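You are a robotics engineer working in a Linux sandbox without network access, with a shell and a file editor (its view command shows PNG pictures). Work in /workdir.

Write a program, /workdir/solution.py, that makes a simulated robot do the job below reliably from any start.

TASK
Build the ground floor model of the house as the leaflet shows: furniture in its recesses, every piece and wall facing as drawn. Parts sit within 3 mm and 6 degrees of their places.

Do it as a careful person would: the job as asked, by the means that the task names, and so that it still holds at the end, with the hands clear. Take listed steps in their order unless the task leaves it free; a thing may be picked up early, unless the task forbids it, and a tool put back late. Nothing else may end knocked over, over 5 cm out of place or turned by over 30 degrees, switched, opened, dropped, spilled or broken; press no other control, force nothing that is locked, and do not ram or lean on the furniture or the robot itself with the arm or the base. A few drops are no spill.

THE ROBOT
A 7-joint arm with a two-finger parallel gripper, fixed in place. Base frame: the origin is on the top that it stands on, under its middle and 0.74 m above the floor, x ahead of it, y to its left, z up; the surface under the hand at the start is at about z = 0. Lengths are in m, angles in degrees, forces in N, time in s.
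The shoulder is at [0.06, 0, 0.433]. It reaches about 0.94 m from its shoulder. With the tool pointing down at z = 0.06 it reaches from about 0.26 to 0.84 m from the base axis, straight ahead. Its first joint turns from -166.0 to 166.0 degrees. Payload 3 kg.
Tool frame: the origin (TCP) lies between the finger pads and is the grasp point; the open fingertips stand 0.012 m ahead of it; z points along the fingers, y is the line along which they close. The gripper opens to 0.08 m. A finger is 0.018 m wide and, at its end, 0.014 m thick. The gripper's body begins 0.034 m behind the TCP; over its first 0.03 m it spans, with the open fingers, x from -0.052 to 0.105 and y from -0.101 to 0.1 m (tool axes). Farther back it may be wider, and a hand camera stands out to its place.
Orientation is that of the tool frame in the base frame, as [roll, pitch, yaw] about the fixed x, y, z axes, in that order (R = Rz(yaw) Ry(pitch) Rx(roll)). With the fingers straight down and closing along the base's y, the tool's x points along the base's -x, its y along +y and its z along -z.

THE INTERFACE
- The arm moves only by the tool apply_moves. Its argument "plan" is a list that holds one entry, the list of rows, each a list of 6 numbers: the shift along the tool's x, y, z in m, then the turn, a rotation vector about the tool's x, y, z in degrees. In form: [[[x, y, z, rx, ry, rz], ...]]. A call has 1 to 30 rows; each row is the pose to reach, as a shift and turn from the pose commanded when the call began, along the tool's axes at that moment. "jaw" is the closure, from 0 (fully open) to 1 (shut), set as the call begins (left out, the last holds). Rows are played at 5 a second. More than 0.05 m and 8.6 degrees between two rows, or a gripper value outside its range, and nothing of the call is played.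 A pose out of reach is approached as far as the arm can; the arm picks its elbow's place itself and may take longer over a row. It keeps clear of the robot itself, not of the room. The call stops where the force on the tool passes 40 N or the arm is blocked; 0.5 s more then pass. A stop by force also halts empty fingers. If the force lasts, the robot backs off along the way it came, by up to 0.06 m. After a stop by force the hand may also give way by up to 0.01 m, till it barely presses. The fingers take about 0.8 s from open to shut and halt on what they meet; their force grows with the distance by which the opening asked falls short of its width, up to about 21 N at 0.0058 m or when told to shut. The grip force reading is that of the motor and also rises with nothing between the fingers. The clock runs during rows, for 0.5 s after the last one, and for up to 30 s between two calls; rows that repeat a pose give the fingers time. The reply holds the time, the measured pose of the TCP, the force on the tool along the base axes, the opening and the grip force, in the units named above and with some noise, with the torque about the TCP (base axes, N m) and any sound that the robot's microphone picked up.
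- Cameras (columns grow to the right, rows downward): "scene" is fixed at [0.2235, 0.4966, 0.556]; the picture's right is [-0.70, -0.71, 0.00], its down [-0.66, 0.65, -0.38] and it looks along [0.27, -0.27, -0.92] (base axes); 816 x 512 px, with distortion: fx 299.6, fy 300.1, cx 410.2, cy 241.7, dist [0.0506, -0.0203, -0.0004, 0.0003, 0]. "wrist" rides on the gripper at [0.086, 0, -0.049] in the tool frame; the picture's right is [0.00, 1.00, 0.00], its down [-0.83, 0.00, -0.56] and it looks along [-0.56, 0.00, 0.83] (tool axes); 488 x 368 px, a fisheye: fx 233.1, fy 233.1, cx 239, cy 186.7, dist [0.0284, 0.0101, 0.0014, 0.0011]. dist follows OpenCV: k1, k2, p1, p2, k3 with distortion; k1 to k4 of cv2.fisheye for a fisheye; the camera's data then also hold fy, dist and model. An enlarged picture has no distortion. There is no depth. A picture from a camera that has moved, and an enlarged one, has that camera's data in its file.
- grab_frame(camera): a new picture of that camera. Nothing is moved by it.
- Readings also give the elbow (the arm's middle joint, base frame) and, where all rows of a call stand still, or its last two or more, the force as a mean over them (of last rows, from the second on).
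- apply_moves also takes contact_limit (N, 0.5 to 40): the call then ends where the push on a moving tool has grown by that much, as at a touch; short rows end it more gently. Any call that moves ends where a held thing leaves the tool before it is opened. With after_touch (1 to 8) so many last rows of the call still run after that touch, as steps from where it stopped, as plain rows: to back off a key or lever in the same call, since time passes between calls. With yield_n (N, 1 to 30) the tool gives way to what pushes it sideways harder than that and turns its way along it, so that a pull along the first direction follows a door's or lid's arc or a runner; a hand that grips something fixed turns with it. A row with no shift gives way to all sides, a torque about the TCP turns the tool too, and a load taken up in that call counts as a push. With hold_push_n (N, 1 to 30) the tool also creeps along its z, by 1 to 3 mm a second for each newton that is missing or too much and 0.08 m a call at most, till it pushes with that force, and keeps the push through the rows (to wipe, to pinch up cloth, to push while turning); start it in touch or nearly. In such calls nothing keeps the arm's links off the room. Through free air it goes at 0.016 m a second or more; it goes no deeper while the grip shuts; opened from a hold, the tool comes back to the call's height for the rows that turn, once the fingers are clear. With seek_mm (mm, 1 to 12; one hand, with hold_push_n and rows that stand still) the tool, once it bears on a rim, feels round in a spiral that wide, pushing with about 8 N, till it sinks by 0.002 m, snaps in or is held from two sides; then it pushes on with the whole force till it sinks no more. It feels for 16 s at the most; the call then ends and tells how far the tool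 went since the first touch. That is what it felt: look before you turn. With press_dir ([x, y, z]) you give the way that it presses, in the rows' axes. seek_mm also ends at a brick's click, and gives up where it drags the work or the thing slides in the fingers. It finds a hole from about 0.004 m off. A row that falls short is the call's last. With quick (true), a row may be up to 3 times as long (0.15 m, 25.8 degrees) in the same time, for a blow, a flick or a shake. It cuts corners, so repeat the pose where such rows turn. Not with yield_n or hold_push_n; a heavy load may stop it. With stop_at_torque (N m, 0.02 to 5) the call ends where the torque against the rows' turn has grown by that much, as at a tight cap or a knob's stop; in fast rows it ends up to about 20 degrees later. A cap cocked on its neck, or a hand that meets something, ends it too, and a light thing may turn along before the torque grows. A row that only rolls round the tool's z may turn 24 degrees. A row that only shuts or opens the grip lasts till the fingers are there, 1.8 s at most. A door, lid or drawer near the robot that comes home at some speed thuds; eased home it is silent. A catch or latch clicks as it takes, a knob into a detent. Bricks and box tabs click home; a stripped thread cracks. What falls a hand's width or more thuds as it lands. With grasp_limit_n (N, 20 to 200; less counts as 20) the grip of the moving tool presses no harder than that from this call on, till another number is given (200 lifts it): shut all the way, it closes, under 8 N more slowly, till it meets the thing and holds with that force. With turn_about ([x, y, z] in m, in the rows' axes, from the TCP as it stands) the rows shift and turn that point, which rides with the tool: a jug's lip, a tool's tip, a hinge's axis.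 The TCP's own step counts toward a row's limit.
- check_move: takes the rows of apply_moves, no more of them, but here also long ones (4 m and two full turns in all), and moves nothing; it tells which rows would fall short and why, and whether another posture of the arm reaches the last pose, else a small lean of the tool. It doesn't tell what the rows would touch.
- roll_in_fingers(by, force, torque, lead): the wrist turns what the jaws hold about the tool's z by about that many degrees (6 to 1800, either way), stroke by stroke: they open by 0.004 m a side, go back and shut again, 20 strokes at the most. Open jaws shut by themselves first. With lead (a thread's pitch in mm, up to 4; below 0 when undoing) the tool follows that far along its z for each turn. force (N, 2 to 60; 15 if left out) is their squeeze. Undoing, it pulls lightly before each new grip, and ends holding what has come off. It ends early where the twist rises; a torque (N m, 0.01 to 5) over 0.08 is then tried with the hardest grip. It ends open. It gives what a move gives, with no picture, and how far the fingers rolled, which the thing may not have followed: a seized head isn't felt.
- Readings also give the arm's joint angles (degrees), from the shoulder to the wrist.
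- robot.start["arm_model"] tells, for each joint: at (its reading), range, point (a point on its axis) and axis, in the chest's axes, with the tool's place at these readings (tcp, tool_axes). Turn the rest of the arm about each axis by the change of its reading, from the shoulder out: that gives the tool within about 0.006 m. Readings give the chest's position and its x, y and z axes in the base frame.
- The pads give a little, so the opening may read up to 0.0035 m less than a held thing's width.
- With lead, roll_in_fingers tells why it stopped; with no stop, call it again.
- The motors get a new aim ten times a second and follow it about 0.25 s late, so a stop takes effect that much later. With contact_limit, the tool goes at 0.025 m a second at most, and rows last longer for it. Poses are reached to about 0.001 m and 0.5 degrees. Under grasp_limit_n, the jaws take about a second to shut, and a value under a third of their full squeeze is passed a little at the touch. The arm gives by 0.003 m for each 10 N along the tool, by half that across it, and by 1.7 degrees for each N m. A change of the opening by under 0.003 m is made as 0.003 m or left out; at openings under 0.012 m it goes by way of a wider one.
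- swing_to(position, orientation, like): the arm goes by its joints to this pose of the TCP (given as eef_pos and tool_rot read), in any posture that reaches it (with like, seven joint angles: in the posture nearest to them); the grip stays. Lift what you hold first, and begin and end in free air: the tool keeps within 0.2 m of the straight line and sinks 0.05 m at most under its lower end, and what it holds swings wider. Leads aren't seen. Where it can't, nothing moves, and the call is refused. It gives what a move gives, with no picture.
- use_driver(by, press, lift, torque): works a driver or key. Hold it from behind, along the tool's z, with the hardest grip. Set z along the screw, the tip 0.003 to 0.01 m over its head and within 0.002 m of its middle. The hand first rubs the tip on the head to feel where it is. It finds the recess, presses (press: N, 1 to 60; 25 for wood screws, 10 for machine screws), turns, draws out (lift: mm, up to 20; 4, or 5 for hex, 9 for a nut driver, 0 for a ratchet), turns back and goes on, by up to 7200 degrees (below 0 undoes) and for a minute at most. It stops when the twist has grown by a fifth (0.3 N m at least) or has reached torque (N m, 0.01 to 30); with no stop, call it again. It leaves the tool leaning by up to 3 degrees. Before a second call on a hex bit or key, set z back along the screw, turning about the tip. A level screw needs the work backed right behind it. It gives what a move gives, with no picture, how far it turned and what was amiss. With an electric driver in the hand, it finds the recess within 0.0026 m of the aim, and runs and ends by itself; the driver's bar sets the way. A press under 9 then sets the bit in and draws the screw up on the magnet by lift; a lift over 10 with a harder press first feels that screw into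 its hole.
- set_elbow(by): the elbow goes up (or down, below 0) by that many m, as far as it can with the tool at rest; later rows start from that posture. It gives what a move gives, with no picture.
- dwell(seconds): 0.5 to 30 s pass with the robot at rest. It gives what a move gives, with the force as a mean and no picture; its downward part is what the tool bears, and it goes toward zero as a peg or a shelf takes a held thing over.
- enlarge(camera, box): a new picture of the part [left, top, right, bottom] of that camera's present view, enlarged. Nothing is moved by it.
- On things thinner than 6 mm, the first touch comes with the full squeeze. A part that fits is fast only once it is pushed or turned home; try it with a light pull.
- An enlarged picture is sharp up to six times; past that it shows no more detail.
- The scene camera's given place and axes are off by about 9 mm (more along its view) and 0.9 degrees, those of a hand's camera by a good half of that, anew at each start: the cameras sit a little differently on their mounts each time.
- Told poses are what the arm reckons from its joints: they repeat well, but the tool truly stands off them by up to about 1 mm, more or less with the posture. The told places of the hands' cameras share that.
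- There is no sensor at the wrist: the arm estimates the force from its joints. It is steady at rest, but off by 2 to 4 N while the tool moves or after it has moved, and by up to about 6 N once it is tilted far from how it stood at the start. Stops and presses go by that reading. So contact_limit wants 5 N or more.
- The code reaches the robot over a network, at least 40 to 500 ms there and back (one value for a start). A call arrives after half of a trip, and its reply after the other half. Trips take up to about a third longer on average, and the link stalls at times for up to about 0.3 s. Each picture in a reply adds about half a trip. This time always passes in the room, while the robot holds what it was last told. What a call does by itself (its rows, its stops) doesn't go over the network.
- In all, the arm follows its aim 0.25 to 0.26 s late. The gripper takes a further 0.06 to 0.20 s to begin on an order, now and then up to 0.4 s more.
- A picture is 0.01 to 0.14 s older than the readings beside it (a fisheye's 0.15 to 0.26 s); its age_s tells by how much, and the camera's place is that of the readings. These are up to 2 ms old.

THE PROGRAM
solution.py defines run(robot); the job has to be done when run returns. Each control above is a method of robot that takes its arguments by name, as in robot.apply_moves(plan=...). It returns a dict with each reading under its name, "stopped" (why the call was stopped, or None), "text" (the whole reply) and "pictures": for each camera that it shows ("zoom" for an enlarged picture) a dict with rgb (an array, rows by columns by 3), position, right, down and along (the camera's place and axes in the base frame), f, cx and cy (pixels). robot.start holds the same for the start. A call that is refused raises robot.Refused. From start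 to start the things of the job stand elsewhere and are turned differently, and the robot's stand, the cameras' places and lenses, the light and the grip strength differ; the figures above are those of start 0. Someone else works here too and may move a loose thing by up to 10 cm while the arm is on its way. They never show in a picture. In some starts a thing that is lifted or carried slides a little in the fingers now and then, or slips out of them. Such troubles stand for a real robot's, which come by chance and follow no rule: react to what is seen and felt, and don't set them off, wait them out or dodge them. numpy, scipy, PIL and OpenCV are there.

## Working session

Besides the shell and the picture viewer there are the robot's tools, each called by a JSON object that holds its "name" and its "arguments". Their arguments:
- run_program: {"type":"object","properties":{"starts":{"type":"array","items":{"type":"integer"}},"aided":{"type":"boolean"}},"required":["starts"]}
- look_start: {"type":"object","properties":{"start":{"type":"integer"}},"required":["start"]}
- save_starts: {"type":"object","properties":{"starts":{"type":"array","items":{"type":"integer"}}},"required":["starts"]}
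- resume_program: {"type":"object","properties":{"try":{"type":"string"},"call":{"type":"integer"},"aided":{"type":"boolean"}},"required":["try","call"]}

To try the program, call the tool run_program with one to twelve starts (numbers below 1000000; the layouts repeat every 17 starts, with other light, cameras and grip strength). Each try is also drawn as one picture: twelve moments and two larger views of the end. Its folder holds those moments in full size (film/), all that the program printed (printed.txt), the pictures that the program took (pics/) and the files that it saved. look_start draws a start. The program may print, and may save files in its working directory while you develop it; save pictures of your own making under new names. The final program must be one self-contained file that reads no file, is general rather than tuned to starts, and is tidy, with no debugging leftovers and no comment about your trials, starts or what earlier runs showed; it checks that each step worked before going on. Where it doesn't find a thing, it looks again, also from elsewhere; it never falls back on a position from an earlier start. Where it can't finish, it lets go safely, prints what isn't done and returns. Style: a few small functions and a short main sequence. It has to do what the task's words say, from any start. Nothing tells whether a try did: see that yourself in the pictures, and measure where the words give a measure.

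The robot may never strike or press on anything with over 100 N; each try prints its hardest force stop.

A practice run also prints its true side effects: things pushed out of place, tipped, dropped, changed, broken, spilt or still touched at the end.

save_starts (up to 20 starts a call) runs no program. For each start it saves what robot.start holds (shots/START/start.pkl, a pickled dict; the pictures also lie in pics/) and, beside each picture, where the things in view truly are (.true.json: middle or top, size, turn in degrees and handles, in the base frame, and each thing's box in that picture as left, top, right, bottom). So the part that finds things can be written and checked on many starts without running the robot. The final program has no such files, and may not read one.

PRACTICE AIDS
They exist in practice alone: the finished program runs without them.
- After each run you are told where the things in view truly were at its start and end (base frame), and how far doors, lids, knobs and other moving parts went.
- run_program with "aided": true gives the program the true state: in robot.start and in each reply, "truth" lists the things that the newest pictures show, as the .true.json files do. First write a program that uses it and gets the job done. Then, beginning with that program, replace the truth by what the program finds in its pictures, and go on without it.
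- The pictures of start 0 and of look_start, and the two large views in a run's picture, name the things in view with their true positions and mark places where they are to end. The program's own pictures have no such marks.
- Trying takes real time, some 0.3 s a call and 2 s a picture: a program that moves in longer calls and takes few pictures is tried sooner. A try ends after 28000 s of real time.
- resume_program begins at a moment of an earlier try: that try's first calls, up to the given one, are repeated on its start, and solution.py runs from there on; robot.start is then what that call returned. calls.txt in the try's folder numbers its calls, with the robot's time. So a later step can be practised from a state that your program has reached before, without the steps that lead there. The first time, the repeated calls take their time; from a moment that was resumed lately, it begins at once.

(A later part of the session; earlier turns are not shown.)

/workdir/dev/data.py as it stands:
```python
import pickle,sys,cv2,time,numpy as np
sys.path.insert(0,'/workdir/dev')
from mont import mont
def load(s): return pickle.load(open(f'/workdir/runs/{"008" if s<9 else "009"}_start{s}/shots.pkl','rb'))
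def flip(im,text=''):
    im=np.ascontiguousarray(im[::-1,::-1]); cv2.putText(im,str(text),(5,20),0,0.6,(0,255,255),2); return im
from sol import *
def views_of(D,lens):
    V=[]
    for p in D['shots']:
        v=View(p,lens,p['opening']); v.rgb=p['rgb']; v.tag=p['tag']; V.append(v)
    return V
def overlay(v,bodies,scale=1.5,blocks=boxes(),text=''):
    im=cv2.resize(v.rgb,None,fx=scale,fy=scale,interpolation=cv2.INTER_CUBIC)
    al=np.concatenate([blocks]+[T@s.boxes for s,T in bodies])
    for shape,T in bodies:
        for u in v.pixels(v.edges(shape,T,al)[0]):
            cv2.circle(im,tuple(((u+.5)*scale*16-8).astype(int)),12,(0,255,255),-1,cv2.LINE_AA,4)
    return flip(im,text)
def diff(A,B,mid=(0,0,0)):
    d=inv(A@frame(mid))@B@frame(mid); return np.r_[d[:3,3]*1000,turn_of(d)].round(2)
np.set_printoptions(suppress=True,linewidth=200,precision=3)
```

```bash
cd /workdir && cat src/70_gripping.py
```

```text
# ---------------------------------------------------------------- choosing a grip

UP, HOVER = np.array([0, 0, 1.0]), 0.08
Grip = collections.namedtuple('Grip', 'pose width opening area middle')
Plan = collections.namedtuple('Plan', 'cost grip goal final way_in way_up way_out')


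def relief_of(shape, axis, start, end):
    """A function that tells, for points, how far the shape's slice between start and end reaches both ways along the axis."""
    others, cell = [a for a in range(3) if a != axis], 0.5 * MM
    origin = shape.middle - shape.size / 2 - 0.06
    relief = np.full((2, *((shape.size[others] + 0.12) / cell).astype(int) + 2), -1.0)
    for low, high in zip(shape.low, shape.high):
        (u0, v0), (u1, v1) = (np.round((corner - origin)[others] / cell).astype(int) for corner in (low, high))
        if min(high[axis], end) > max(low[axis], start) + 1e-6:
            relief[:, u0:u1, v0:v1] = np.maximum(relief[:, u0:u1, v0:v1], [[[min(high[axis], end)]], [[-max(low[axis], start)]]])
    return lambda points: relief[(slice(None), *((points - origin)[..., others] / cell).astype(int).transpose(2, 0, 1))]


def grips_across(shape, axis, start=-1, end=1):
    """Grips that close along this axis on a slice of the shape, in batches. Their area is what both pads touch."""
    relief = relief_of(shape, axis, start, end)
    beside = relief_of(shape, axis, start - 0.02, start), relief_of(shape, axis, end, end + 0.02)
    finger = grid(np.arange(-10, 11, 2), [0], np.arange(-33, 14, 2)) * MM
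    pad = (abs(finger[:, 0]) < 0.009) & (abs(finger[:, 2] - 0.002) < 0.01)
    steps = np.select([shape.size < 0.01, shape.size > 0.15], [0.001, 0.006], 0.002)
    counts = ((shape.size / 2 + 0.012) / steps).astype(int) * (np.arange(3) != axis)
    places = shape.middle + grid(*[np.arange(-n, n + 1) for n in counts]) * steps
    for turn in frame(turn=[(0, 0, -90), (0, 0, 0), (90, 0, 0)][axis]) @ turned('y', np.arange(0, 360, 7.5)):
        points = places[:, None] + apply(turn, finger)
        faces = relief(points)
        outer = faces.max(2)
        touch = (faces > outer[..., None] - 1.2 * MM).all(0) & pad
        width, count = outer.sum(0), touch.sum(1)
        fine = (width > 0.004) & (width < 0.07) & (count >= 5)
        fine[fine] = np.max([other(points[fine])[0] for other in beside], (0, 2)) < -0.5
        poses, middles = frame(places[fine]) @ turn, (points * touch[..., None]).sum(1)[fine] / count[fine, None]
        poses[:, axis, 3] = middles[:, axis] = (outer[0] - outer[1])[fine] / 2
        for roll in turned('z', [0, 180]):
            yield Grip(poses @ roll, width[fine], width[fine] + 0.007, count[fine] * 4 * MM ** 2, middles)


@functools.cache
def grips_of(name):
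    """Grips across the whole part and, on a wall, with a finger in a door or window; these can stand a fallen wall up."""
    shape = SHAPES[name]
    jambs = [-1, *[x * MM for colour, x0, x1, *_ in shape.blocks if not colour and x1 - x0 > 20 for x in (x0, x1)], 1]
    slices = {(axis, -1, 1) for axis in range(3)} | {(0, *pair) for pair in zip(jambs[::2], jambs[1::2])}
    return Grip(*map(np.concatenate, zip(*[part for cut in sorted(slices) for part in grips_across(shape, *cut)])))


def skewed(grips, T):
    """Grips that come in askew, so that the part at T turns on the table as the fingers close."""
    skew = RANDOM.choice([-45, -35, -25, -15, 15, 25, 35, 45], len(grips.width))
    opening = (grips.width + 0.018 * np.sin(np.radians(abs(skew)))) / np.cos(np.radians(skew)) + 0.009
    poses = frame(grips.middle, np.outer(skew, T[2, :3])) @ frame(-grips.middle) @ grips.pose
    skewed_grips = Grip(poses, grips.width, np.ceil(opening * 500) / 500, grips.area * 10 / abs(skew), grips.middle)
    return Grip(*(values[opening < 0.078] for values in skewed_grips))


def hands_at(tools, openings):
    hands = {opening: boxes(*HAND, *fingers(opening)) for opening in set(openings)}
    return tools[:, None] @ np.reshape([hands[opening] for opening in openings], (-1, len(HAND) + 6, 4, 4))


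def posture_cost(bench, tools, obstacles):
    """How strained the arm is with the tool in these poses; infinite where it can't be there."""
    joints, spare = bench.arm.solve(tools)
    clear = clearance(bench.arm.limbs(joints), obstacles, 0.007) > 0.006
    return np.where(clear & (spare > 3), 15 / np.maximum(spare, 3) + abs(joints[:, 4]) / 40, np.inf)


def awkwardness(bench, name, tools, openings):
    """A cost for having the open hand round the part in these poses."""
    obstacles, cost = bench.obstacles(name), np.full(len(tools), np.inf)
    gaps = clearance(hands_at(tools, openings), obstacles, 0.006)
    fine = gaps > 1.5 * MM
    if fine.any():
        cost[fine] = 0.012 / gaps[fine] - 2 + posture_cost(bench, tools[fine], obstacles)
    return cost


def free_way(bench, name, T, grip, loaded):
    """The best straight way from this grip on the part at T into free air, with the part or without; or None."""
    tool, part, others = T @ grip.pose, T @ SHAPES[name].boxes, bench.obstacles(name)
    usual = UP if loaded else -tool[:3, 2]
    for ways in (usual[None], WAYS[WAYS[:, 2] > 0.25]):
        shifts = frame(ways[:, None] * np.array([[6], [14], [24], [36], [50]]) * MM).reshape(-1, 1, 4, 4)
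        gaps = clearance(shifts @ hands_at(tool[None], [grip.opening]), others if loaded else np.r_[others, part], 0.006)
        if loaded:
            gaps = np.minimum(gaps, clearance(shifts @ part, others, 0.006) + 0.003)
        gaps = gaps.reshape(len(ways), -1).min(1)
        cost = 4 * norm(ways - usual, axis=1) + 0.012 / np.maximum(gaps, MM) + posture_cost(bench, frame(ways * 0.05) @ tool, others)
        cost[gaps < 1.5 * MM] = np.inf
        if np.isfinite(cost.min()):
            return ways[cost.argmin()] * 0.05
    return None


def grip_costs(shape, grips, T, goal, final):
    """A cost for each grip by how firm it is and how far it leans; infinite if it would take the hand into the table."""
    tools = [pose @ grips.pose for pose in (T, goal)]
    taking, leaving = np.degrees(np.arccos(np.clip([-tool[:, 2, 2] for tool in tools], -1, 1)))
    hand = boxes(*HAND, *fingers(0.01))[:, :3].transpose(1, 0, 2).reshape(3, -1)
    heights = [(tool[:, 2, :3] @ hand).reshape(len(tool), -1, 4) for tool in tools]
    lowest = np.min([tool[:, 2, 3] + (h[..., 3] - abs(h[..., :3]).sum(2)).min(1) for tool, h in zip(tools, heights)], 0)
    lever = norm(((grips.middle - shape.middle) @ goal[:3, :3].T)[:, :2], axis=1)
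    reach = (shape.middle - grips.pose[:, :3, 3]) * grips.pose[:, :3, 0] + abs(grips.pose[:, :3, 0]) * shape.size / 2
    unseen = np.maximum(0, reach.sum(1) - CAMERA[0, 3])
    firmness = 400 * MM ** 2 / grips.area + norm(grips.middle - grips.pose[:, :3, 3], axis=1) / 0.004 + lever / 0.01
    low = ((shape.middle - grips.pose[:, :3, 3]) @ goal[:3, :3].T)[:, 2] / 0.03
    lean = (taking / 30) ** 2 + (leaving / 8 + (leaving / 30) ** 2 + unseen / 0.004 if final else 5 + (leaving / 40) ** 2)
    return np.where((np.maximum(taking, leaving) < 80) & (lowest > 0.5 * MM), firmness + low + lean, np.inf)


def best_plan(bench, name, grips, goals, final, best):
    """Improves on the best plan so far with these grips and goals. The goals differ only in heading."""
    shape, T = SHAPES[name], bench.poses[name]
    cost = grip_costs(shape, grips, T, goals[0], final) + RANDOM.uniform(0, 0.01 + bench.failures[name], len(grips.width))
    order = np.argsort(cost)
    for batch in np.array_split(order, len(order) // 400 + 1):
        batch = batch[cost[batch] < best.cost - 1]
        if not len(batch):
            break
        gaps = clearance(hands_at(grips.pose[batch], grips.opening[batch] + 0.003), shape.boxes, 0.004)
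        batch, gaps = batch[gaps > 1.5 * MM], gaps[gaps > 1.5 * MM]
        taking = cost[batch] + 0.012 / gaps - 3 + awkwardness(bench, name, T @ grips.pose[batch], grips.opening[batch])
        kept = np.argsort(taking)[:min((taking < best.cost).sum(), 800 // len(goals))]
        batch, taking = batch[kept], taking[kept]
        total = np.array([taking + awkwardness(bench, name, goal @ grips.pose[batch], grips.opening[batch]) for goal in goals])
        for i in np.argsort(total.min(0))[:12]:
            if total[:, i].min() < best.cost:
                grip, goal = Grip(*(values[batch[i]] for values in grips)), goals[total[:, i].argmin()]
                ways = [free_way(bench, name, pose, grip, loaded) for pose, loaded in ((T, False), (T, True), (goal, False))]
                if all(way is not None for way in ways) and bench.arm.solve(raised(goal @ grip.pose, HOVER)[None])[1] > 2:
                    best = Plan(total[:, i].min(), grip, inv(bench.poses['base']) @ goal, final, *ways)
    return best


def free_spot(bench, name):
    """An open place on the table at an easy reach."""
    places = spots(0.02)
    places = places[places[:, 0] > 0.15]
    room = clearance(frame(places + [0, 0, 0.07])[:, None] @ boxes((-1, 1, -1, 1, -65, 0)), bench.obstacles(name)[1:], 0.13)
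    beside_base = norm(places - bench.poses['base'][:3, 3], axis=1)
    return places[(abs(norm(places[:, :2] - SHOULDER[:2], axis=1) - 0.45) + beside_base / 2 - 3 * room).argmin()]


def plan_for(bench, name):
    """How to bring the part to its place in the house, or else to a spot where it can be taken better."""
    shape, grips, T = SHAPES[name], grips_of(name), bench.poses[name]
    best = best_plan(bench, name, grips, twins(name, bench.poses['base'] @ PLACES[name]), True, Plan(np.inf, *[None] * 6))
    for rest in RESTS[:3 if 'wall' in name else 5]:
        goals = combined(frame(free_spot(bench, name)), turned('z', np.arange(0, 360, 45)), rest, frame(-shape.middle))
        for choice in (grips,) if 'wall' in name else (grips, skewed(grips, T)):
            best = best_plan(bench, name, choice, settler(bench, shape)(goals), False, best)
        if best.grip:
            return best
    raise Trouble('there is no way to take hold of it')
```

```bash
cd /workdir && cat src/80_placing.py src/90_main.py; cat build; cat dev/hook_log.py
```

```text
# ---------------------------------------------------------------- taking and placing

def check_hold(bench):
    if bench.arm.opening < bench.plan.grip.width - 0.0045:
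        raise Trouble('it is not between the fingers')


def close_up(bench, name, *poses):
    """A picture, from where the hand is, of the part in these poses."""
    shape = SHAPES[name]
    return bench.arm.picture(apply(np.array(poses) @ shape.hull[0], CUBE * (1 + 0.03 / shape.size)).reshape(-1, 3))


def take(bench, name):
    """Grips the part as planned and lifts it clear."""
    arm, shape, plan, T, views = bench.arm, SHAPES[name], bench.plan, bench.poses[name], bench.views.pop(name)
    openings = np.minimum(plan.grip.opening + np.array([0.01, 0.005, 0]), 0.08)
    gaps = clearance(hands_at(np.array([T @ plan.grip.pose] * 3), openings), bench.obstacles(name), 0.004)
    arm.grip(openings[gaps.argmax()])
    if not bench.travel(frame(plan.way_in) @ T @ plan.grip.pose):
        raise Trouble('there is no way to it')
    view, blocks = close_up(bench, name, T), bench.blocks(name)
    seen, quality = fit(shape, T, [view], blocks, (14, 10, 7, 5, 3, 2), (2, 2, 2, 2, 2, 2))
    if quality < 0.25 or shape.gap(T, seen) > 0.006:
        raise Trouble('it has moved')
    bench.poses[name] = T = fit(shape, T, [view, *views], blocks, (7, 5, 3, 2), (1, 1, 1, 1, 1, 1))[0]
    if not arm.move(T @ plan.grip.pose, step=0.005, contact_limit=8):
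        raise Trouble('the hand met something')
    off = inv(T @ plan.grip.pose) @ arm.pose
    arm.grip(0)
    bench.taken.add(name)
    bench.placed.discard(name)
    check_hold(bench)
    bench.held, bench.hold = name, inv(plan.grip.pose @ frame(off[:3, 3] * [1, 0, 1], turn_of(off) * [0, 1, 0]))
    if not arm.move([raised(arm.pose, 0.011 if 'wall' in name else 0.003), frame(plan.way_up) @ arm.pose], step=0.008):
        raise Trouble('it did not come free')


def sight(bench):
    """Measures, in one picture, how the part sits in the fingers and where the base is."""
    arm, name, shape = bench.arm, bench.held, SHAPES[bench.held]
    check_hold(bench)
    view, blocks = close_up(bench, name, arm.pose @ bench.hold, bench.poses['base'] @ bench.plan.goal), bench.blocks(name)
    give = np.r_[1, 1, 1, np.where(abs(bench.hold[1, :3]) > 0.7, 1, 0.3)]
    T, quality = fit(shape, arm.pose @ bench.hold, [view], blocks, (14, 10, 7, 5, 3, 2, 2), give)
    if quality < 0.45:
        slides = combined(frame(grid([-0.005, 0, 0.005], [0], [0, 0.005, 0.01])), turned('y', np.arange(-24, 25, 8)))
        T, quality = max((fit(shape, G, [view], blocks, (14, 10, 7, 5, 3, 2, 2), 3 * give) for G in arm.pose @ slides @ bench.hold),
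                         key=lambda found: found[1])
    if quality < 0.25:
        raise Trouble('it has slid in the fingers')
    bench.hold = inv(arm.pose) @ T
    T, quality = fit(SHAPES['base'], bench.level_base(), [view], bench.blocks('base'), (10, 7, 5, 3, 2, 2), (3, 3, 0.1, 0.02, 0.02, 1))
    if quality < 0.2:
        find_base(bench)
        raise Trouble('the base has moved')
    bench.move_base(T)


def over_goal(bench, height, lean=0):
    """The tool's pose that has the held part this high over its goal, with one end lowered by this angle."""
    return raised(bench.poses['base'] @ bench.plan.goal @ turned('y', lean), height) @ inv(bench.hold)


def steer(bench, goal, point):
    """Comes down to this pose, again if need be, till that point of the held part is right over its mark."""
    arm, tip = bench.arm, apply(bench.hold, point)
    if not arm.move(raised(goal, 0.002), step=0.005, contact_limit=7):
        raise Trouble('it met something on the way down')
    for allowed in (0.3, 0.35, 0.4, 0.5):
        way = frame(apply(goal, tip) - apply(arm.pose, tip))
        arm.move([raised(way @ arm.pose, 0.003), way @ arm.pose])
        if norm((apply(goal, tip) - apply(arm.pose, tip))[:2]) < allowed * MM:
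            return


def insert(bench):
    """Lowers the held part till it is seated. A long wall goes in end first, so that its groove guides the rest."""
    arm, name = bench.arm, bench.held
    depth = 0.018 - PLACES[name][2, 3] or 0.028
    end = np.sign((inv(bench.hold) @ CAMERA)[0, 3]) * (name in RACKS['long board'])
    lean, foot, dip = 1.5 * end, np.array([0.113 * end, 0, 0]), 0.003 * abs(end)
    sight(bench)
    for attempt in range(5):
        if not arm.move(over_goal(bench, depth + dip + 0.005, lean), step=0.005, contact_limit=7):
            raise Trouble('it met something on the way down')
        sight(bench)
        aside = frame(RANDOM.uniform(-0.3, 0.3, 3) * [1, 1, 0] * min(attempt, 2) * MM)
        steer(bench, aside @ over_goal(bench, depth + dip + 0.002, lean), foot)
        leaning = raised(arm.pose, over_goal(bench, dip + depth / 2, lean)[2, 3] - arm.pose[2, 3])
        level = raised(leaning @ bench.hold @ turned('y', -lean), -dip) @ inv(bench.hold)
        arm.move([leaning, level, raised(level, -depth / 2 - 0.002)], step=0.0015, contact_limit=6)
        if arm.pose[2, 3] < over_goal(bench, min(depth / 2, 0.0035) + 0.0007)[2, 3]:
            return
        arm.move(raised(arm.pose, 0.008), step=0.004)
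    raise Trouble('it does not go in')


def put(bench):
    """Brings the held part into its place, or sets it on the table, and lets go."""
    arm = bench.arm
    if not bench.travel(over_goal(bench, HOVER)):
        raise Trouble('there is no way to its place')
    check_hold(bench)
    if bench.plan.final:
        insert(bench)
    else:
        arm.move(over_goal(bench, 0.012), step=0.005, contact_limit=7)
        arm.move(over_goal(bench, -0.005), step=0.0015, contact_limit=6)
    let_go(bench, bench.poses['base'] @ bench.plan.goal)


def let_go(bench, T):
    """Opens the hand on a part that is to rest in this pose, and draws back."""
    arm = bench.arm
    bench.poses[bench.held], bench.held = T, None
    arm.grip(max(bench.plan.grip.opening, arm.opening + 0.007))
    arm.move([frame(bench.plan.way_out * share) @ arm.pose for share in (0.1, 0.2, 0.3, 0.4, 0.7, 1)])


def is_seated(bench, name, views):
    """Whether these pictures show the part in its place; if so, it counts as placed."""
    shape, T = SHAPES[name], bench.poses[name]
    if norm(T[:3, 3] - (bench.poses['base'] @ PLACES[name])[:3, 3]) > 0.02:
        return False
    base = fit(SHAPES['base'], bench.poses['base'], views, bench.blocks('base'), (7, 5, 3, 2, 2), (3, 3, 0.5, 0.1, 0.1, 1))[0]
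    T, quality = fit(shape, T, views, bench.blocks(name), (10, 7, 5, 3, 2, 2), (2, 2, 2, 2, 2, 2))
    off = inv(twins(name, base @ PLACES[name])) @ T
    if quality > 0.3 and ((norm(off[:, :3, 3], axis=1) < 0.0025) & (norm(turn_of(off), axis=1) < 3)).any():
        bench.poses[name] = bench.poses['base'] @ PLACES[name]
        bench.placed.add(name)
    return name in bench.placed


# ---------------------------------------------------------------- the job

def locate(bench, name):
    """Makes sure that there are close pictures of the part, wherever it now is."""
    if name in bench.poses and name not in bench.views:
        place = apply(bench.poses[name], SHAPES[name].middle)
        if not inspect(bench, name) and (name in bench.taken or 'wall' not in name):
            find_again(bench, name, place)
    if name not in bench.views:
        survey(bench)
    if name not in bench.views and not (name in bench.poses and inspect(bench, name)):
        raise Trouble('it is not to be found')


def recover(bench):
    """Gets the hand clear after a step that did not work."""
    arm = bench.arm
    if bench.held and arm.opening < bench.plan.grip.width - 0.0045:
        bench.poses[bench.held] = settler(bench, SHAPES[bench.held])((arm.pose @ bench.hold)[None])[0]
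        bench.held = None
    if not bench.held:
        arm.grip(arm.opening + 0.008)
    if arm.pose[2, 3] < 0.12:
        arm.move(raised(arm.pose, 0.03) if bench.held else arm.pose @ frame((0, 0, -0.05)), step=0.008)


def install(bench, name):
    """Brings the part to its place and sees that it sits there."""
    while bench.failures[name] < 6:
        try:
            if not bench.held:
                locate(bench, name)
                if is_seated(bench, name, bench.views[name]):
                    return
                bench.plan = plan_for(bench, name)
                take(bench, name)
            put(bench)
            if bench.plan.final and is_seated(bench, name, [close_up(bench, name, bench.poses[name])]):
                return
            bench.failures[name] += 0.5
        except Trouble as why:
            print(f'{name}: {why}')
            bench.failures[name] += 1
            recover(bench)
    raise Trouble(f'the {name} could not be put in')


def run(robot):
    bench = Bench(robot)
    try:
        survey(bench)
        for name in PLACES:
            install(bench, name)
    except Trouble as why:
        print(f'Stopped: {why}')
    missing = [name for name in PLACES if name not in bench.placed]
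    print('Not in place: ' + ', '.join(missing) if missing else 'The ground floor is built.')
#!/bin/bash
cd /workdir; cat src/*.py > solution.py; cp solution.py dev/sol.py
for h in "$@"; do cat dev/hook_$h.py >> solution.py; done
python3 -c "import ast;ast.parse(open('/workdir/solution.py').read())"


# ======== development hook
import pickle, time, sys, traceback, re, resource
np.set_printoptions(suppress=True, linewidth=200, precision=2)
LOG = dict(views=[], events=[])
_G = globals(); _B = [None]; _F = open('log.txt', 'w')
def log(*a): print(*a, file=_F, flush=True)
def dd(A, B):
    d = inv(A) @ B; return np.r_[d[:3, 3] * 1000, turn_of(d)].round(1)
def _name(shape): return next((n for n, s in SHAPES.items() if s is shape), 'rack')
_vi = View.__init__
def _view(self, picture, lens, opening):
    _vi(self, picture, lens, opening); self.id = len(LOG['views'])
    p = dict(picture); p['rgb'] = cv2.imencode('.jpg', picture['rgb'][..., ::-1], [1, 97])[1]; b = _B[0]
    LOG['views'].append(dict(picture=p, opening=opening, mount=lens.mount.copy(), cast=lens.cast.copy(), poses=dict(b.poses), held=b.held, hold=b.hold, plan=b.plan and tuple(b.plan._replace(grip=tuple(b.plan.grip))), placed=set(b.placed), why=sys._getframe(3).f_code.co_name))
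View.__init__ = _view
_bi = Bench.__init__
def _bench(self, robot): _B[0] = self; _bi(self, robot)
Bench.__init__ = _bench
def wrap(name, after=None, before=None):
    f = _G[name]
    def g(*a, **k):
        if before: before(*a, **k)
        t = time.process_time()
        try: r = f(*a, **k)
        except Trouble as e:
            log('  !!', name, e); raise
        if after: after(r, time.process_time() - t, *a, **k)
        return r
    _G[name] = g
def _fit(r, t, shape, T, views, *a, **k):
    who = sys._getframe(2).f_code.co_name
    if who in ('take', 'sight', 'is_seated', 'sight_hold', 'sight_base'): log('    fit', who, _name(shape), 'v', [v.id for v in views], 'q %.2f' % r[1], dd(T, r[0]))
wrap('fit', _fit)
wrap('recognise', lambda r, t, b, n, v: log('  recognise', n, [x.id for x in v], '%.2f %.2f' % r[1:], (apply(r[0], SHAPES[n].middle) * 1000).round(1), 'yaw %.1f tilt %.1f' % (heading_of(r[0]), np.degrees(np.arccos(min(1, r[0][2, 2]))))))
wrap('find_large', lambda r, t, s, *a: log('  large', _name(s), None if r is None else ((r[:3, 3] * 1000).round(1), round(heading_of(r), 1))))
wrap('calibrate', lambda r, t, b, v: log('  mount', dd(np.eye(4), b.arm.lens.mount), 'cast', b.arm.lens.cast, 'base', dd(np.eye(4), b.poses['base'])))
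def _tilt(T): return round(np.degrees(np.arccos(np.clip(-T[2, 2], -1, 1))))
wrap('plan_for', lambda p, t, b, n: log('  plan', n, 'final' if p.final else 'PARK', 'c%.1f' % p.cost, 'tilt', _tilt(b.poses[n] @ p.grip.pose), _tilt(b.poses['base'] @ p.goal @ p.grip.pose), 'w%.1f o%.1f a%d' % (p.grip.width * 1e3, p.grip.opening * 1e3, p.grip.area * 1e6), (p.grip.pose[:3, 3] * 1e3).round(), 'in', (p.way_in * 1e3).round(), 'up', (p.way_up * 1e3).round(), '%.0fs' % t))
wrap('install', lambda r, t, b, n: log('==', n, r, 'cpu %.0f' % t), lambda b, n: log('>>', n, 'call', _N[0], 'real %.0f' % (time.time() - _T0)))
wrap('is_seated', lambda r, t, b, n, v: log('  seated', r) if n in b.taken else None)
wrap('steer', lambda r, t, b, g, p: log('    steer', dd(g @ b.hold @ frame(p), b.arm.pose @ b.hold @ frame(p))))
for _n in ('take', 'put', 'locate', 'survey'): wrap(_n)
_N = [0]; _T0 = time.time(); CAP = 2400
class Spy:
    def __init__(self, robot): self.r = robot; self.start = robot.start; self.Refused = robot.Refused
    def __getattr__(self, n):
        f = getattr(self.r, n)
        def g(**k):
            if time.time() - _T0 > CAP: raise RuntimeError('dev time cap')
            r = f(**k); _N[0] += 1; b = _B[0]
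            if n not in ('enlarge', 'check_move'):
                opts = {a: v for a, v in k.items() if a not in ('plan', 'position', 'orientation', 'like')}
                tail = ' '.join(l for l in r['text'].split('\n') if not re.match(r'(time|eef_pos|tool_rot|force|mean force|ft_torque|grip_width|finger_force|joint|elbow|chest)', l)).replace('the force on the tool changed by as much as was asked; the commanded pose now lies on the row\'s line, as far along as the tool got', 'touch').strip(); odd = r.get('stopped') or tail
                if odd or (n == 'apply_moves' and opts):
                    rel = dd(b.poses['base'] @ b.plan.goal, reading(r) @ b.arm.trim @ b.hold) if b.held else ''
                    log('    #%d' % _N[0], n, opts, 'F', r.get('force'), 'w%.1f' % (r['grip_width'] * 1e3), rel, tail[:200], r.get('stopped') or '')
                LOG['events'].append((_N[0], n, opts, r['text']))
            return r
        return g
_run = run
def run(robot):
    t = time.time()
    try: _run(Spy(robot))
    except Exception: log(traceback.format_exc()); print(traceback.format_exc()[-600:])
    finally:
        log('real %.0f cpu %.0f mem %d' % (time.time() - t, time.process_time(), resource.getrusage(0).ru_maxrss // 1024))
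        pickle.dump(LOG, open('log.pkl', 'wb'))
```

```bash
cd /workdir && cat /tmp/d3.py; echo ------; cat /tmp/p1.py; echo -----; cat dev/par; echo ----; cat dev/replay.py; echo; cat runs/016_start10/log.txt | cut -c1-220 | tail -60
```

```text
import sys; sys.path.insert(0,'/workdir/dev'); sys.path.insert(0,'/tmp')
from replay import *
from p1 import tilt, bench_of
def show(B,n):
  for k in range(4):
    t=time.time()
    try: p=plan_for(B,n)
    except Trouble as e: print(n,'NONE',round(time.time()-t)); return
    g=p.grip; goal=B.poses['base']@p.goal
    print('  ',n,len(grips_of(n).width),'final' if p.final else 'park','c%.1f'%p.cost,'tilt',tilt(B.poses[n]@g.pose),tilt(goal@g.pose),'w%.0f a%.0f'%(g.width*1e3,g.area*1e6),(g.pose[:3,3]*1e3).round(),'goal',(goal[:3,3]*1e3).round(),'up %.1f'%goal[2,2],'cam z %.1f'%(B.poses[n]@g.pose)[2,0],round(time.time()-t))
    B.poses[n]=goal
    if p.final: break
if __name__=='__main__':
  for run,n in (('016_start10','lounge wall'),('016_start0','gable wall')):
    R=Run(run); k=len(R.V)-1; B=R.bench(k); B.poses[n]=recognise(B,n,[R.view(k-1),R.view(k)])[0]; show(B,n)
  B=bench_of(3)
  for n in list(PLACES)[:5]: B.poses[n]=B.poses['base']@PLACES[n]
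  for i,n in enumerate(list(PLACES)[5:]):
    B.poses[n]=settler(B,SHAPES[n])(combined(frame((.55,-.3,0),(0,0,i*70)),RESTS[1+i%2],frame(-SHAPES[n].middle)))[0]; show(B,n)
------
import sys; sys.path.insert(0,'/workdir/dev')
from data import *
import sol
class R: pass
def bench_of(s):
    r=R(); r.start=pickle.load(open(f'/workdir/shots/{s}/start.pkl','rb')); B=Bench(r)
    F=pickle.load(open(f'/workdir/dev/F{s}.pkl','rb'))['F']; Rr=pickle.load(open(f'/workdir/dev/R{s}.pkl','rb'))
    if s==13: F['long board']=load(s)['P']['long board']
    B.poses={**F,**Rr}
    for b in RACKS:
        for w,y in RACKS[b].items(): B.poses[w]=F[b]@frame((0,y*MM,.008))
    return B
def tilt(T): return round(np.degrees(np.arccos(np.clip(-T[2,2],-1,1))))
if __name__=='__main__':
  for s in map(int,sys.argv[1:]):
    B=bench_of(s); out=[s]; t=time.time()
    for n in PLACES:
        for k in range(3):
            try: p=plan_for(B,n); g,goal,final=p.grip,p.goal,p.final
            except Trouble as e: out+=['|',n,'NONE']; B.poses[n]=B.poses['base']@PLACES[n]; break
            goal=B.poses['base']@goal
            out+=['|',n[:3]+('' if final else '*'),'%d/%d w%d a%d'%(tilt(B.poses[n]@g.pose),tilt(goal@g.pose),round(g.width*1e3),g.area*1e6),'%d,%d c%d'%(*(g.pose[[0,2],3]*1e3).round(),p.cost)+' skew'*int(g.opening-g.width>.0071)+' up%d'%np.degrees(np.arccos(p.way_up[2]/.05))*int(p.way_up[2]<.0499)]
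            B.poses[n]=goal
            if final: break
    print(*out,round(time.time()-t))
-----
#!/bin/bash
export OMP_NUM_THREADS=1 OPENBLAS_NUM_THREADS=1
(python3 "$@" 0 1 2 3 4 5 6 7 8 > /tmp/o1 2>&1 &  python3 "$@" 9 10 11 12 13 14 15 16 > /tmp/o2 2>&1; wait); cat /tmp/o1 /tmp/o2
----
import sys,re,glob; sys.path.insert(0,'/workdir/dev')
from data import *
import sol
class Rb: pass
class Run:
    def __init__(s,name):
        s.dir=sorted(glob.glob(f'/workdir/runs/{name}*'))[-1]; s.L=pickle.load(open(s.dir+'/log.pkl','rb')); s.V=s.L['views']; s.text=open(s.dir+'/log.txt').read()
        s.start=int(s.dir.split('start')[1].split('_')[0])
    def lens(s,k):
        L=Lens(); L.mount=s.V[k]['mount']; L.cast=s.V[k]['cast']; return L
    def view(s,k,lens=None):
        e=s.V[k]; p=dict(e['picture']); p['rgb']=np.ascontiguousarray(cv2.imdecode(p['rgb'],1)[...,::-1]); v=View(p,lens or s.lens(k),e['opening']); v.rgb=p['rgb']; v.id=k; return v
    def bench(s,k):
        r=Rb(); r.start=pickle.load(open(f'/workdir/shots/{s.start%17}/start.pkl','rb')); B=Bench(r); e=s.V[k]
        B.poses=dict(e['poses']); B.held=e['held']; B.hold=e['hold']; B.placed=set(e['placed']); B.arm.lens=s.lens(k); B.arm.opening=e['opening']
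        p=e['picture']; T=frame(p['position']); T[:3,:3]=np.c_[p['right'],p['down'],p['along']]; B.arm.pose=T@inv(CAMERA)
        if e['plan']: B.plan=Plan(*e['plan']); B.plan=B.plan._replace(grip=Grip(*B.plan.grip))
        return B
    def show(s,ids,cols=4,size=370,names=None,out='/workdir/pics/a.png',after=1):
        ims=[]
        for k in ids:
            v=s.view(k); e=s.V[min(k+after,len(s.V)-1)]; P=dict(e['poses']); h=s.V[k]['held']
            if h and e['held']==h: P[h]=v.told@inv(CAMERA)@e['hold']
            ims.append(cv2.resize(overlay(v,[(SHAPES[n],T) for n,T in P.items() if names is None or n in names],1.5,text=f"{k} {s.V[k]['why']}"),(size,size),interpolation=cv2.INTER_AREA))
        ims+=[ims[0]*0]*(-len(ims)%cols)
        cv2.imwrite(out,np.vstack([np.hstack(ims[i:i+cols]) for i in range(0,len(ims),cols)])[...,::-1])

    fit sight base v [41] q 0.66 [-0.3  0.3 -0.   0.  -0.   0. ]
    #183 apply_moves {'contact_limit': 7} F [0.2, 0.0, 0.5] w18.6 [-0.4 -0.   7.8  0.1  0.   0.4]  
    steer [-0.1 -0.1 -0.3  0.1  0.   0.4]
    #187 apply_moves {'contact_limit': 6} F [-0.1, 0.2, 1.7] w18.6 [-0.2 -0.   0.6  0.1  0.   0.4] stopped in row 8: touch stopped in row 8: the force on the tool changed by as much as was asked; the commanded pose now l
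    #188 apply_moves {'jaw': 0.6625000000000001} F [0.2, 0.3, 1.2] w26.6   
    fit is_seated base v [42] q 0.68 [ 0.4 -0.3 -0.1 -0.  -0.  -0.1]
    fit is_seated kitchen v [42] q 0.71 [ 0.1 -0.5  0.4 -0.3 -0.6  0.2]
  seated True
== kitchen None cpu 5
>> staircase call 190 real 401
  plan staircase final c3.5 tilt 12 0 w26.0 o33.0 a328 [ 0.  0. 23.] in [-3. -9. 49.] up [ 0.  0. 50.] 2s
    #191 apply_moves {'jaw': 0.4625} F [1.3, 0.2, -0.1] w42.6   
    fit take staircase v [43] q 0.74 [-0.7  0.1  0.3 -2.1  0.1 -0.4]
    fit take staircase v [43, 14, 15, 16] q 0.47 [-0.1 -0.1  0.  -0.2  0.2  0.2]
    #195 apply_moves {'contact_limit': 8} F [0.7, -0.4, 1.0] w42.6   
    #196 apply_moves {'jaw': 1.0} F [0.6, -0.7, 1.0] w25.6   
    fit sight staircase v [44] q 0.72 [-0.3  0.1 -0.7 -0.5  0.   0. ]
    fit sight base v [44] q 0.71 [ 0.1  0.   0.  -0.  -0.  -0.3]
    #202 apply_moves {'contact_limit': 7} F [0.0, -0.8, 0.1] w25.6 [-0.6  0.3  8.8 -0.2 -0.   0.2]  
    fit sight staircase v [45] q 0.74 [ 0.   0.   0.1 -0.2 -0.   0. ]
    fit sight base v [45] q 0.63 [-0.2  0.2 -0.   0.   0.   0.1]
    #204 apply_moves {'contact_limit': 7} F [0.3, 0.2, 0.0] w25.6 [ 0.1 -0.1  8.7  0.1 -0.1  0.1]  
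    steer [ 0.7  0.1 -0.1  0.1 -0.1  0.1]
    #209 apply_moves {'contact_limit': 6} F [1.3, 0.0, 0.9] w25.6 [ 0.1 -0.4  0.4  0.1 -0.1  0.1] stopped in row 7: touch stopped in row 7: the force on the tool changed by as much as was asked; the commanded pose now li
    #210 apply_moves {'jaw': 0.5874999999999999} F [1.0, 0.0, 0.6] w32.6   
    fit is_seated base v [46] q 0.59 [-0.2 -0.4  0.1 -0.  -0.  -0. ]
    fit is_seated staircase v [46] q 0.68 [ 0.2 -0.   1.  -0.3 -0.2 -0.1]
  seated True
== staircase None cpu 3
>> lounge wall call 212 real 440
  recognise lounge wall [47, 48] 0.40 0.39 [127.1 395.2  38.8] yaw -0.0 tilt 1.1
  recognise lounge wall [47, 48, 49] 0.37 0.35 [126.8 395.1  40.2] yaw 0.0 tilt 0.8
  recognise lounge wall [47, 48, 49, 50] 0.33 0.29 [126.5 395.   39.8] yaw -0.0 tilt 0.5
  plan lounge wall final c4.5 tilt 0 0 w6.0 o13.0 a359 [-27.   0.  56.] in [ 0. -0. 50.] up [ 0.  0. 50.] 5s
    #231 apply_moves {'jaw': 0.7125} F [0.5, 0.7, 0.4] w22.7   
    fit take lounge wall v [51] q 0.72 [-0.6  0.6  0.2  1.3  0.1  0.1]
    fit take lounge wall v [51, 47, 48, 49, 50] q 0.70 [-0.1  0.  -0.2  0.1 -0.1  0.1]
    #238 apply_moves {'contact_limit': 8} F [-0.1, 1.3, 0.3] w22.7   
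    #239 apply_moves {'jaw': 1.0} F [-0.9, 0.2, 0.4] w5.8   
    #241 apply_moves {} F [-0.1, 0.1, 1.0] w0.0 [ 334.8 -160.7  273.6   -0.2   -1.3 -179.2] heard: thud stopped in row 13: the held thing left the tool; the commanded pose is now the measured one stopped in row 13: the h
  !! put the arm was stopped on its way
    #242 apply_moves {'jaw': 0.9} F [-0.1, 0.0, 1.0] w8.0   
  recognise lounge wall [52, 53] 0.51 0.41 [119.8 384.   19.3] yaw -0.2 tilt 104.5
  seated False
  !! plan_for there is no way to take hold of it
    #248 apply_moves {'jaw': 0.8} F [0.1, 0.0, 0.2] w16.0   
  seated False
  !! plan_for there is no way to take hold of it
    #249 apply_moves {'jaw': 0.7} F [0.2, 0.0, 0.1] w24.0   
  seated False
  !! plan_for there is no way to take hold of it
    #250 apply_moves {'jaw': 0.6} F [0.1, 0.0, 0.1] w32.0   
  seated False
  !! plan_for there is no way to take hold of it
    #251 apply_moves {'jaw': 0.5} F [0.2, 0.0, 0.1] w40.0   
  seated False
  !! plan_for there is no way to take hold of it
    #252 apply_moves {'jaw': 0.4} F [0.1, 0.0, 0.1] w48.0   
  !! install the lounge wall could not be put in
real 508 cpu 94 mem 498
```

```bash
cd /workdir && ls start0/pics runs/016_start3 runs/016_start3/film; cat runs/016_start3/printed.txt | tail -20
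```

```text
runs/016_start3:
calls.txt
film
film.png
log.pkl
log.txt
pics
printed.txt
solution.py

runs/016_start3/film:
00_0s.png
01_27s.png
02_87s.png
03_113s.png
04_206s.png
05_259s.png
06_373s.png
07_468s.png
08_654s.png
09_814s.png
10_1062s.png
11_1150s.png

start0/pics:
000_scene.json
000_scene.png
000_wrist.json
000_wrist.png
The ground floor is built.
```

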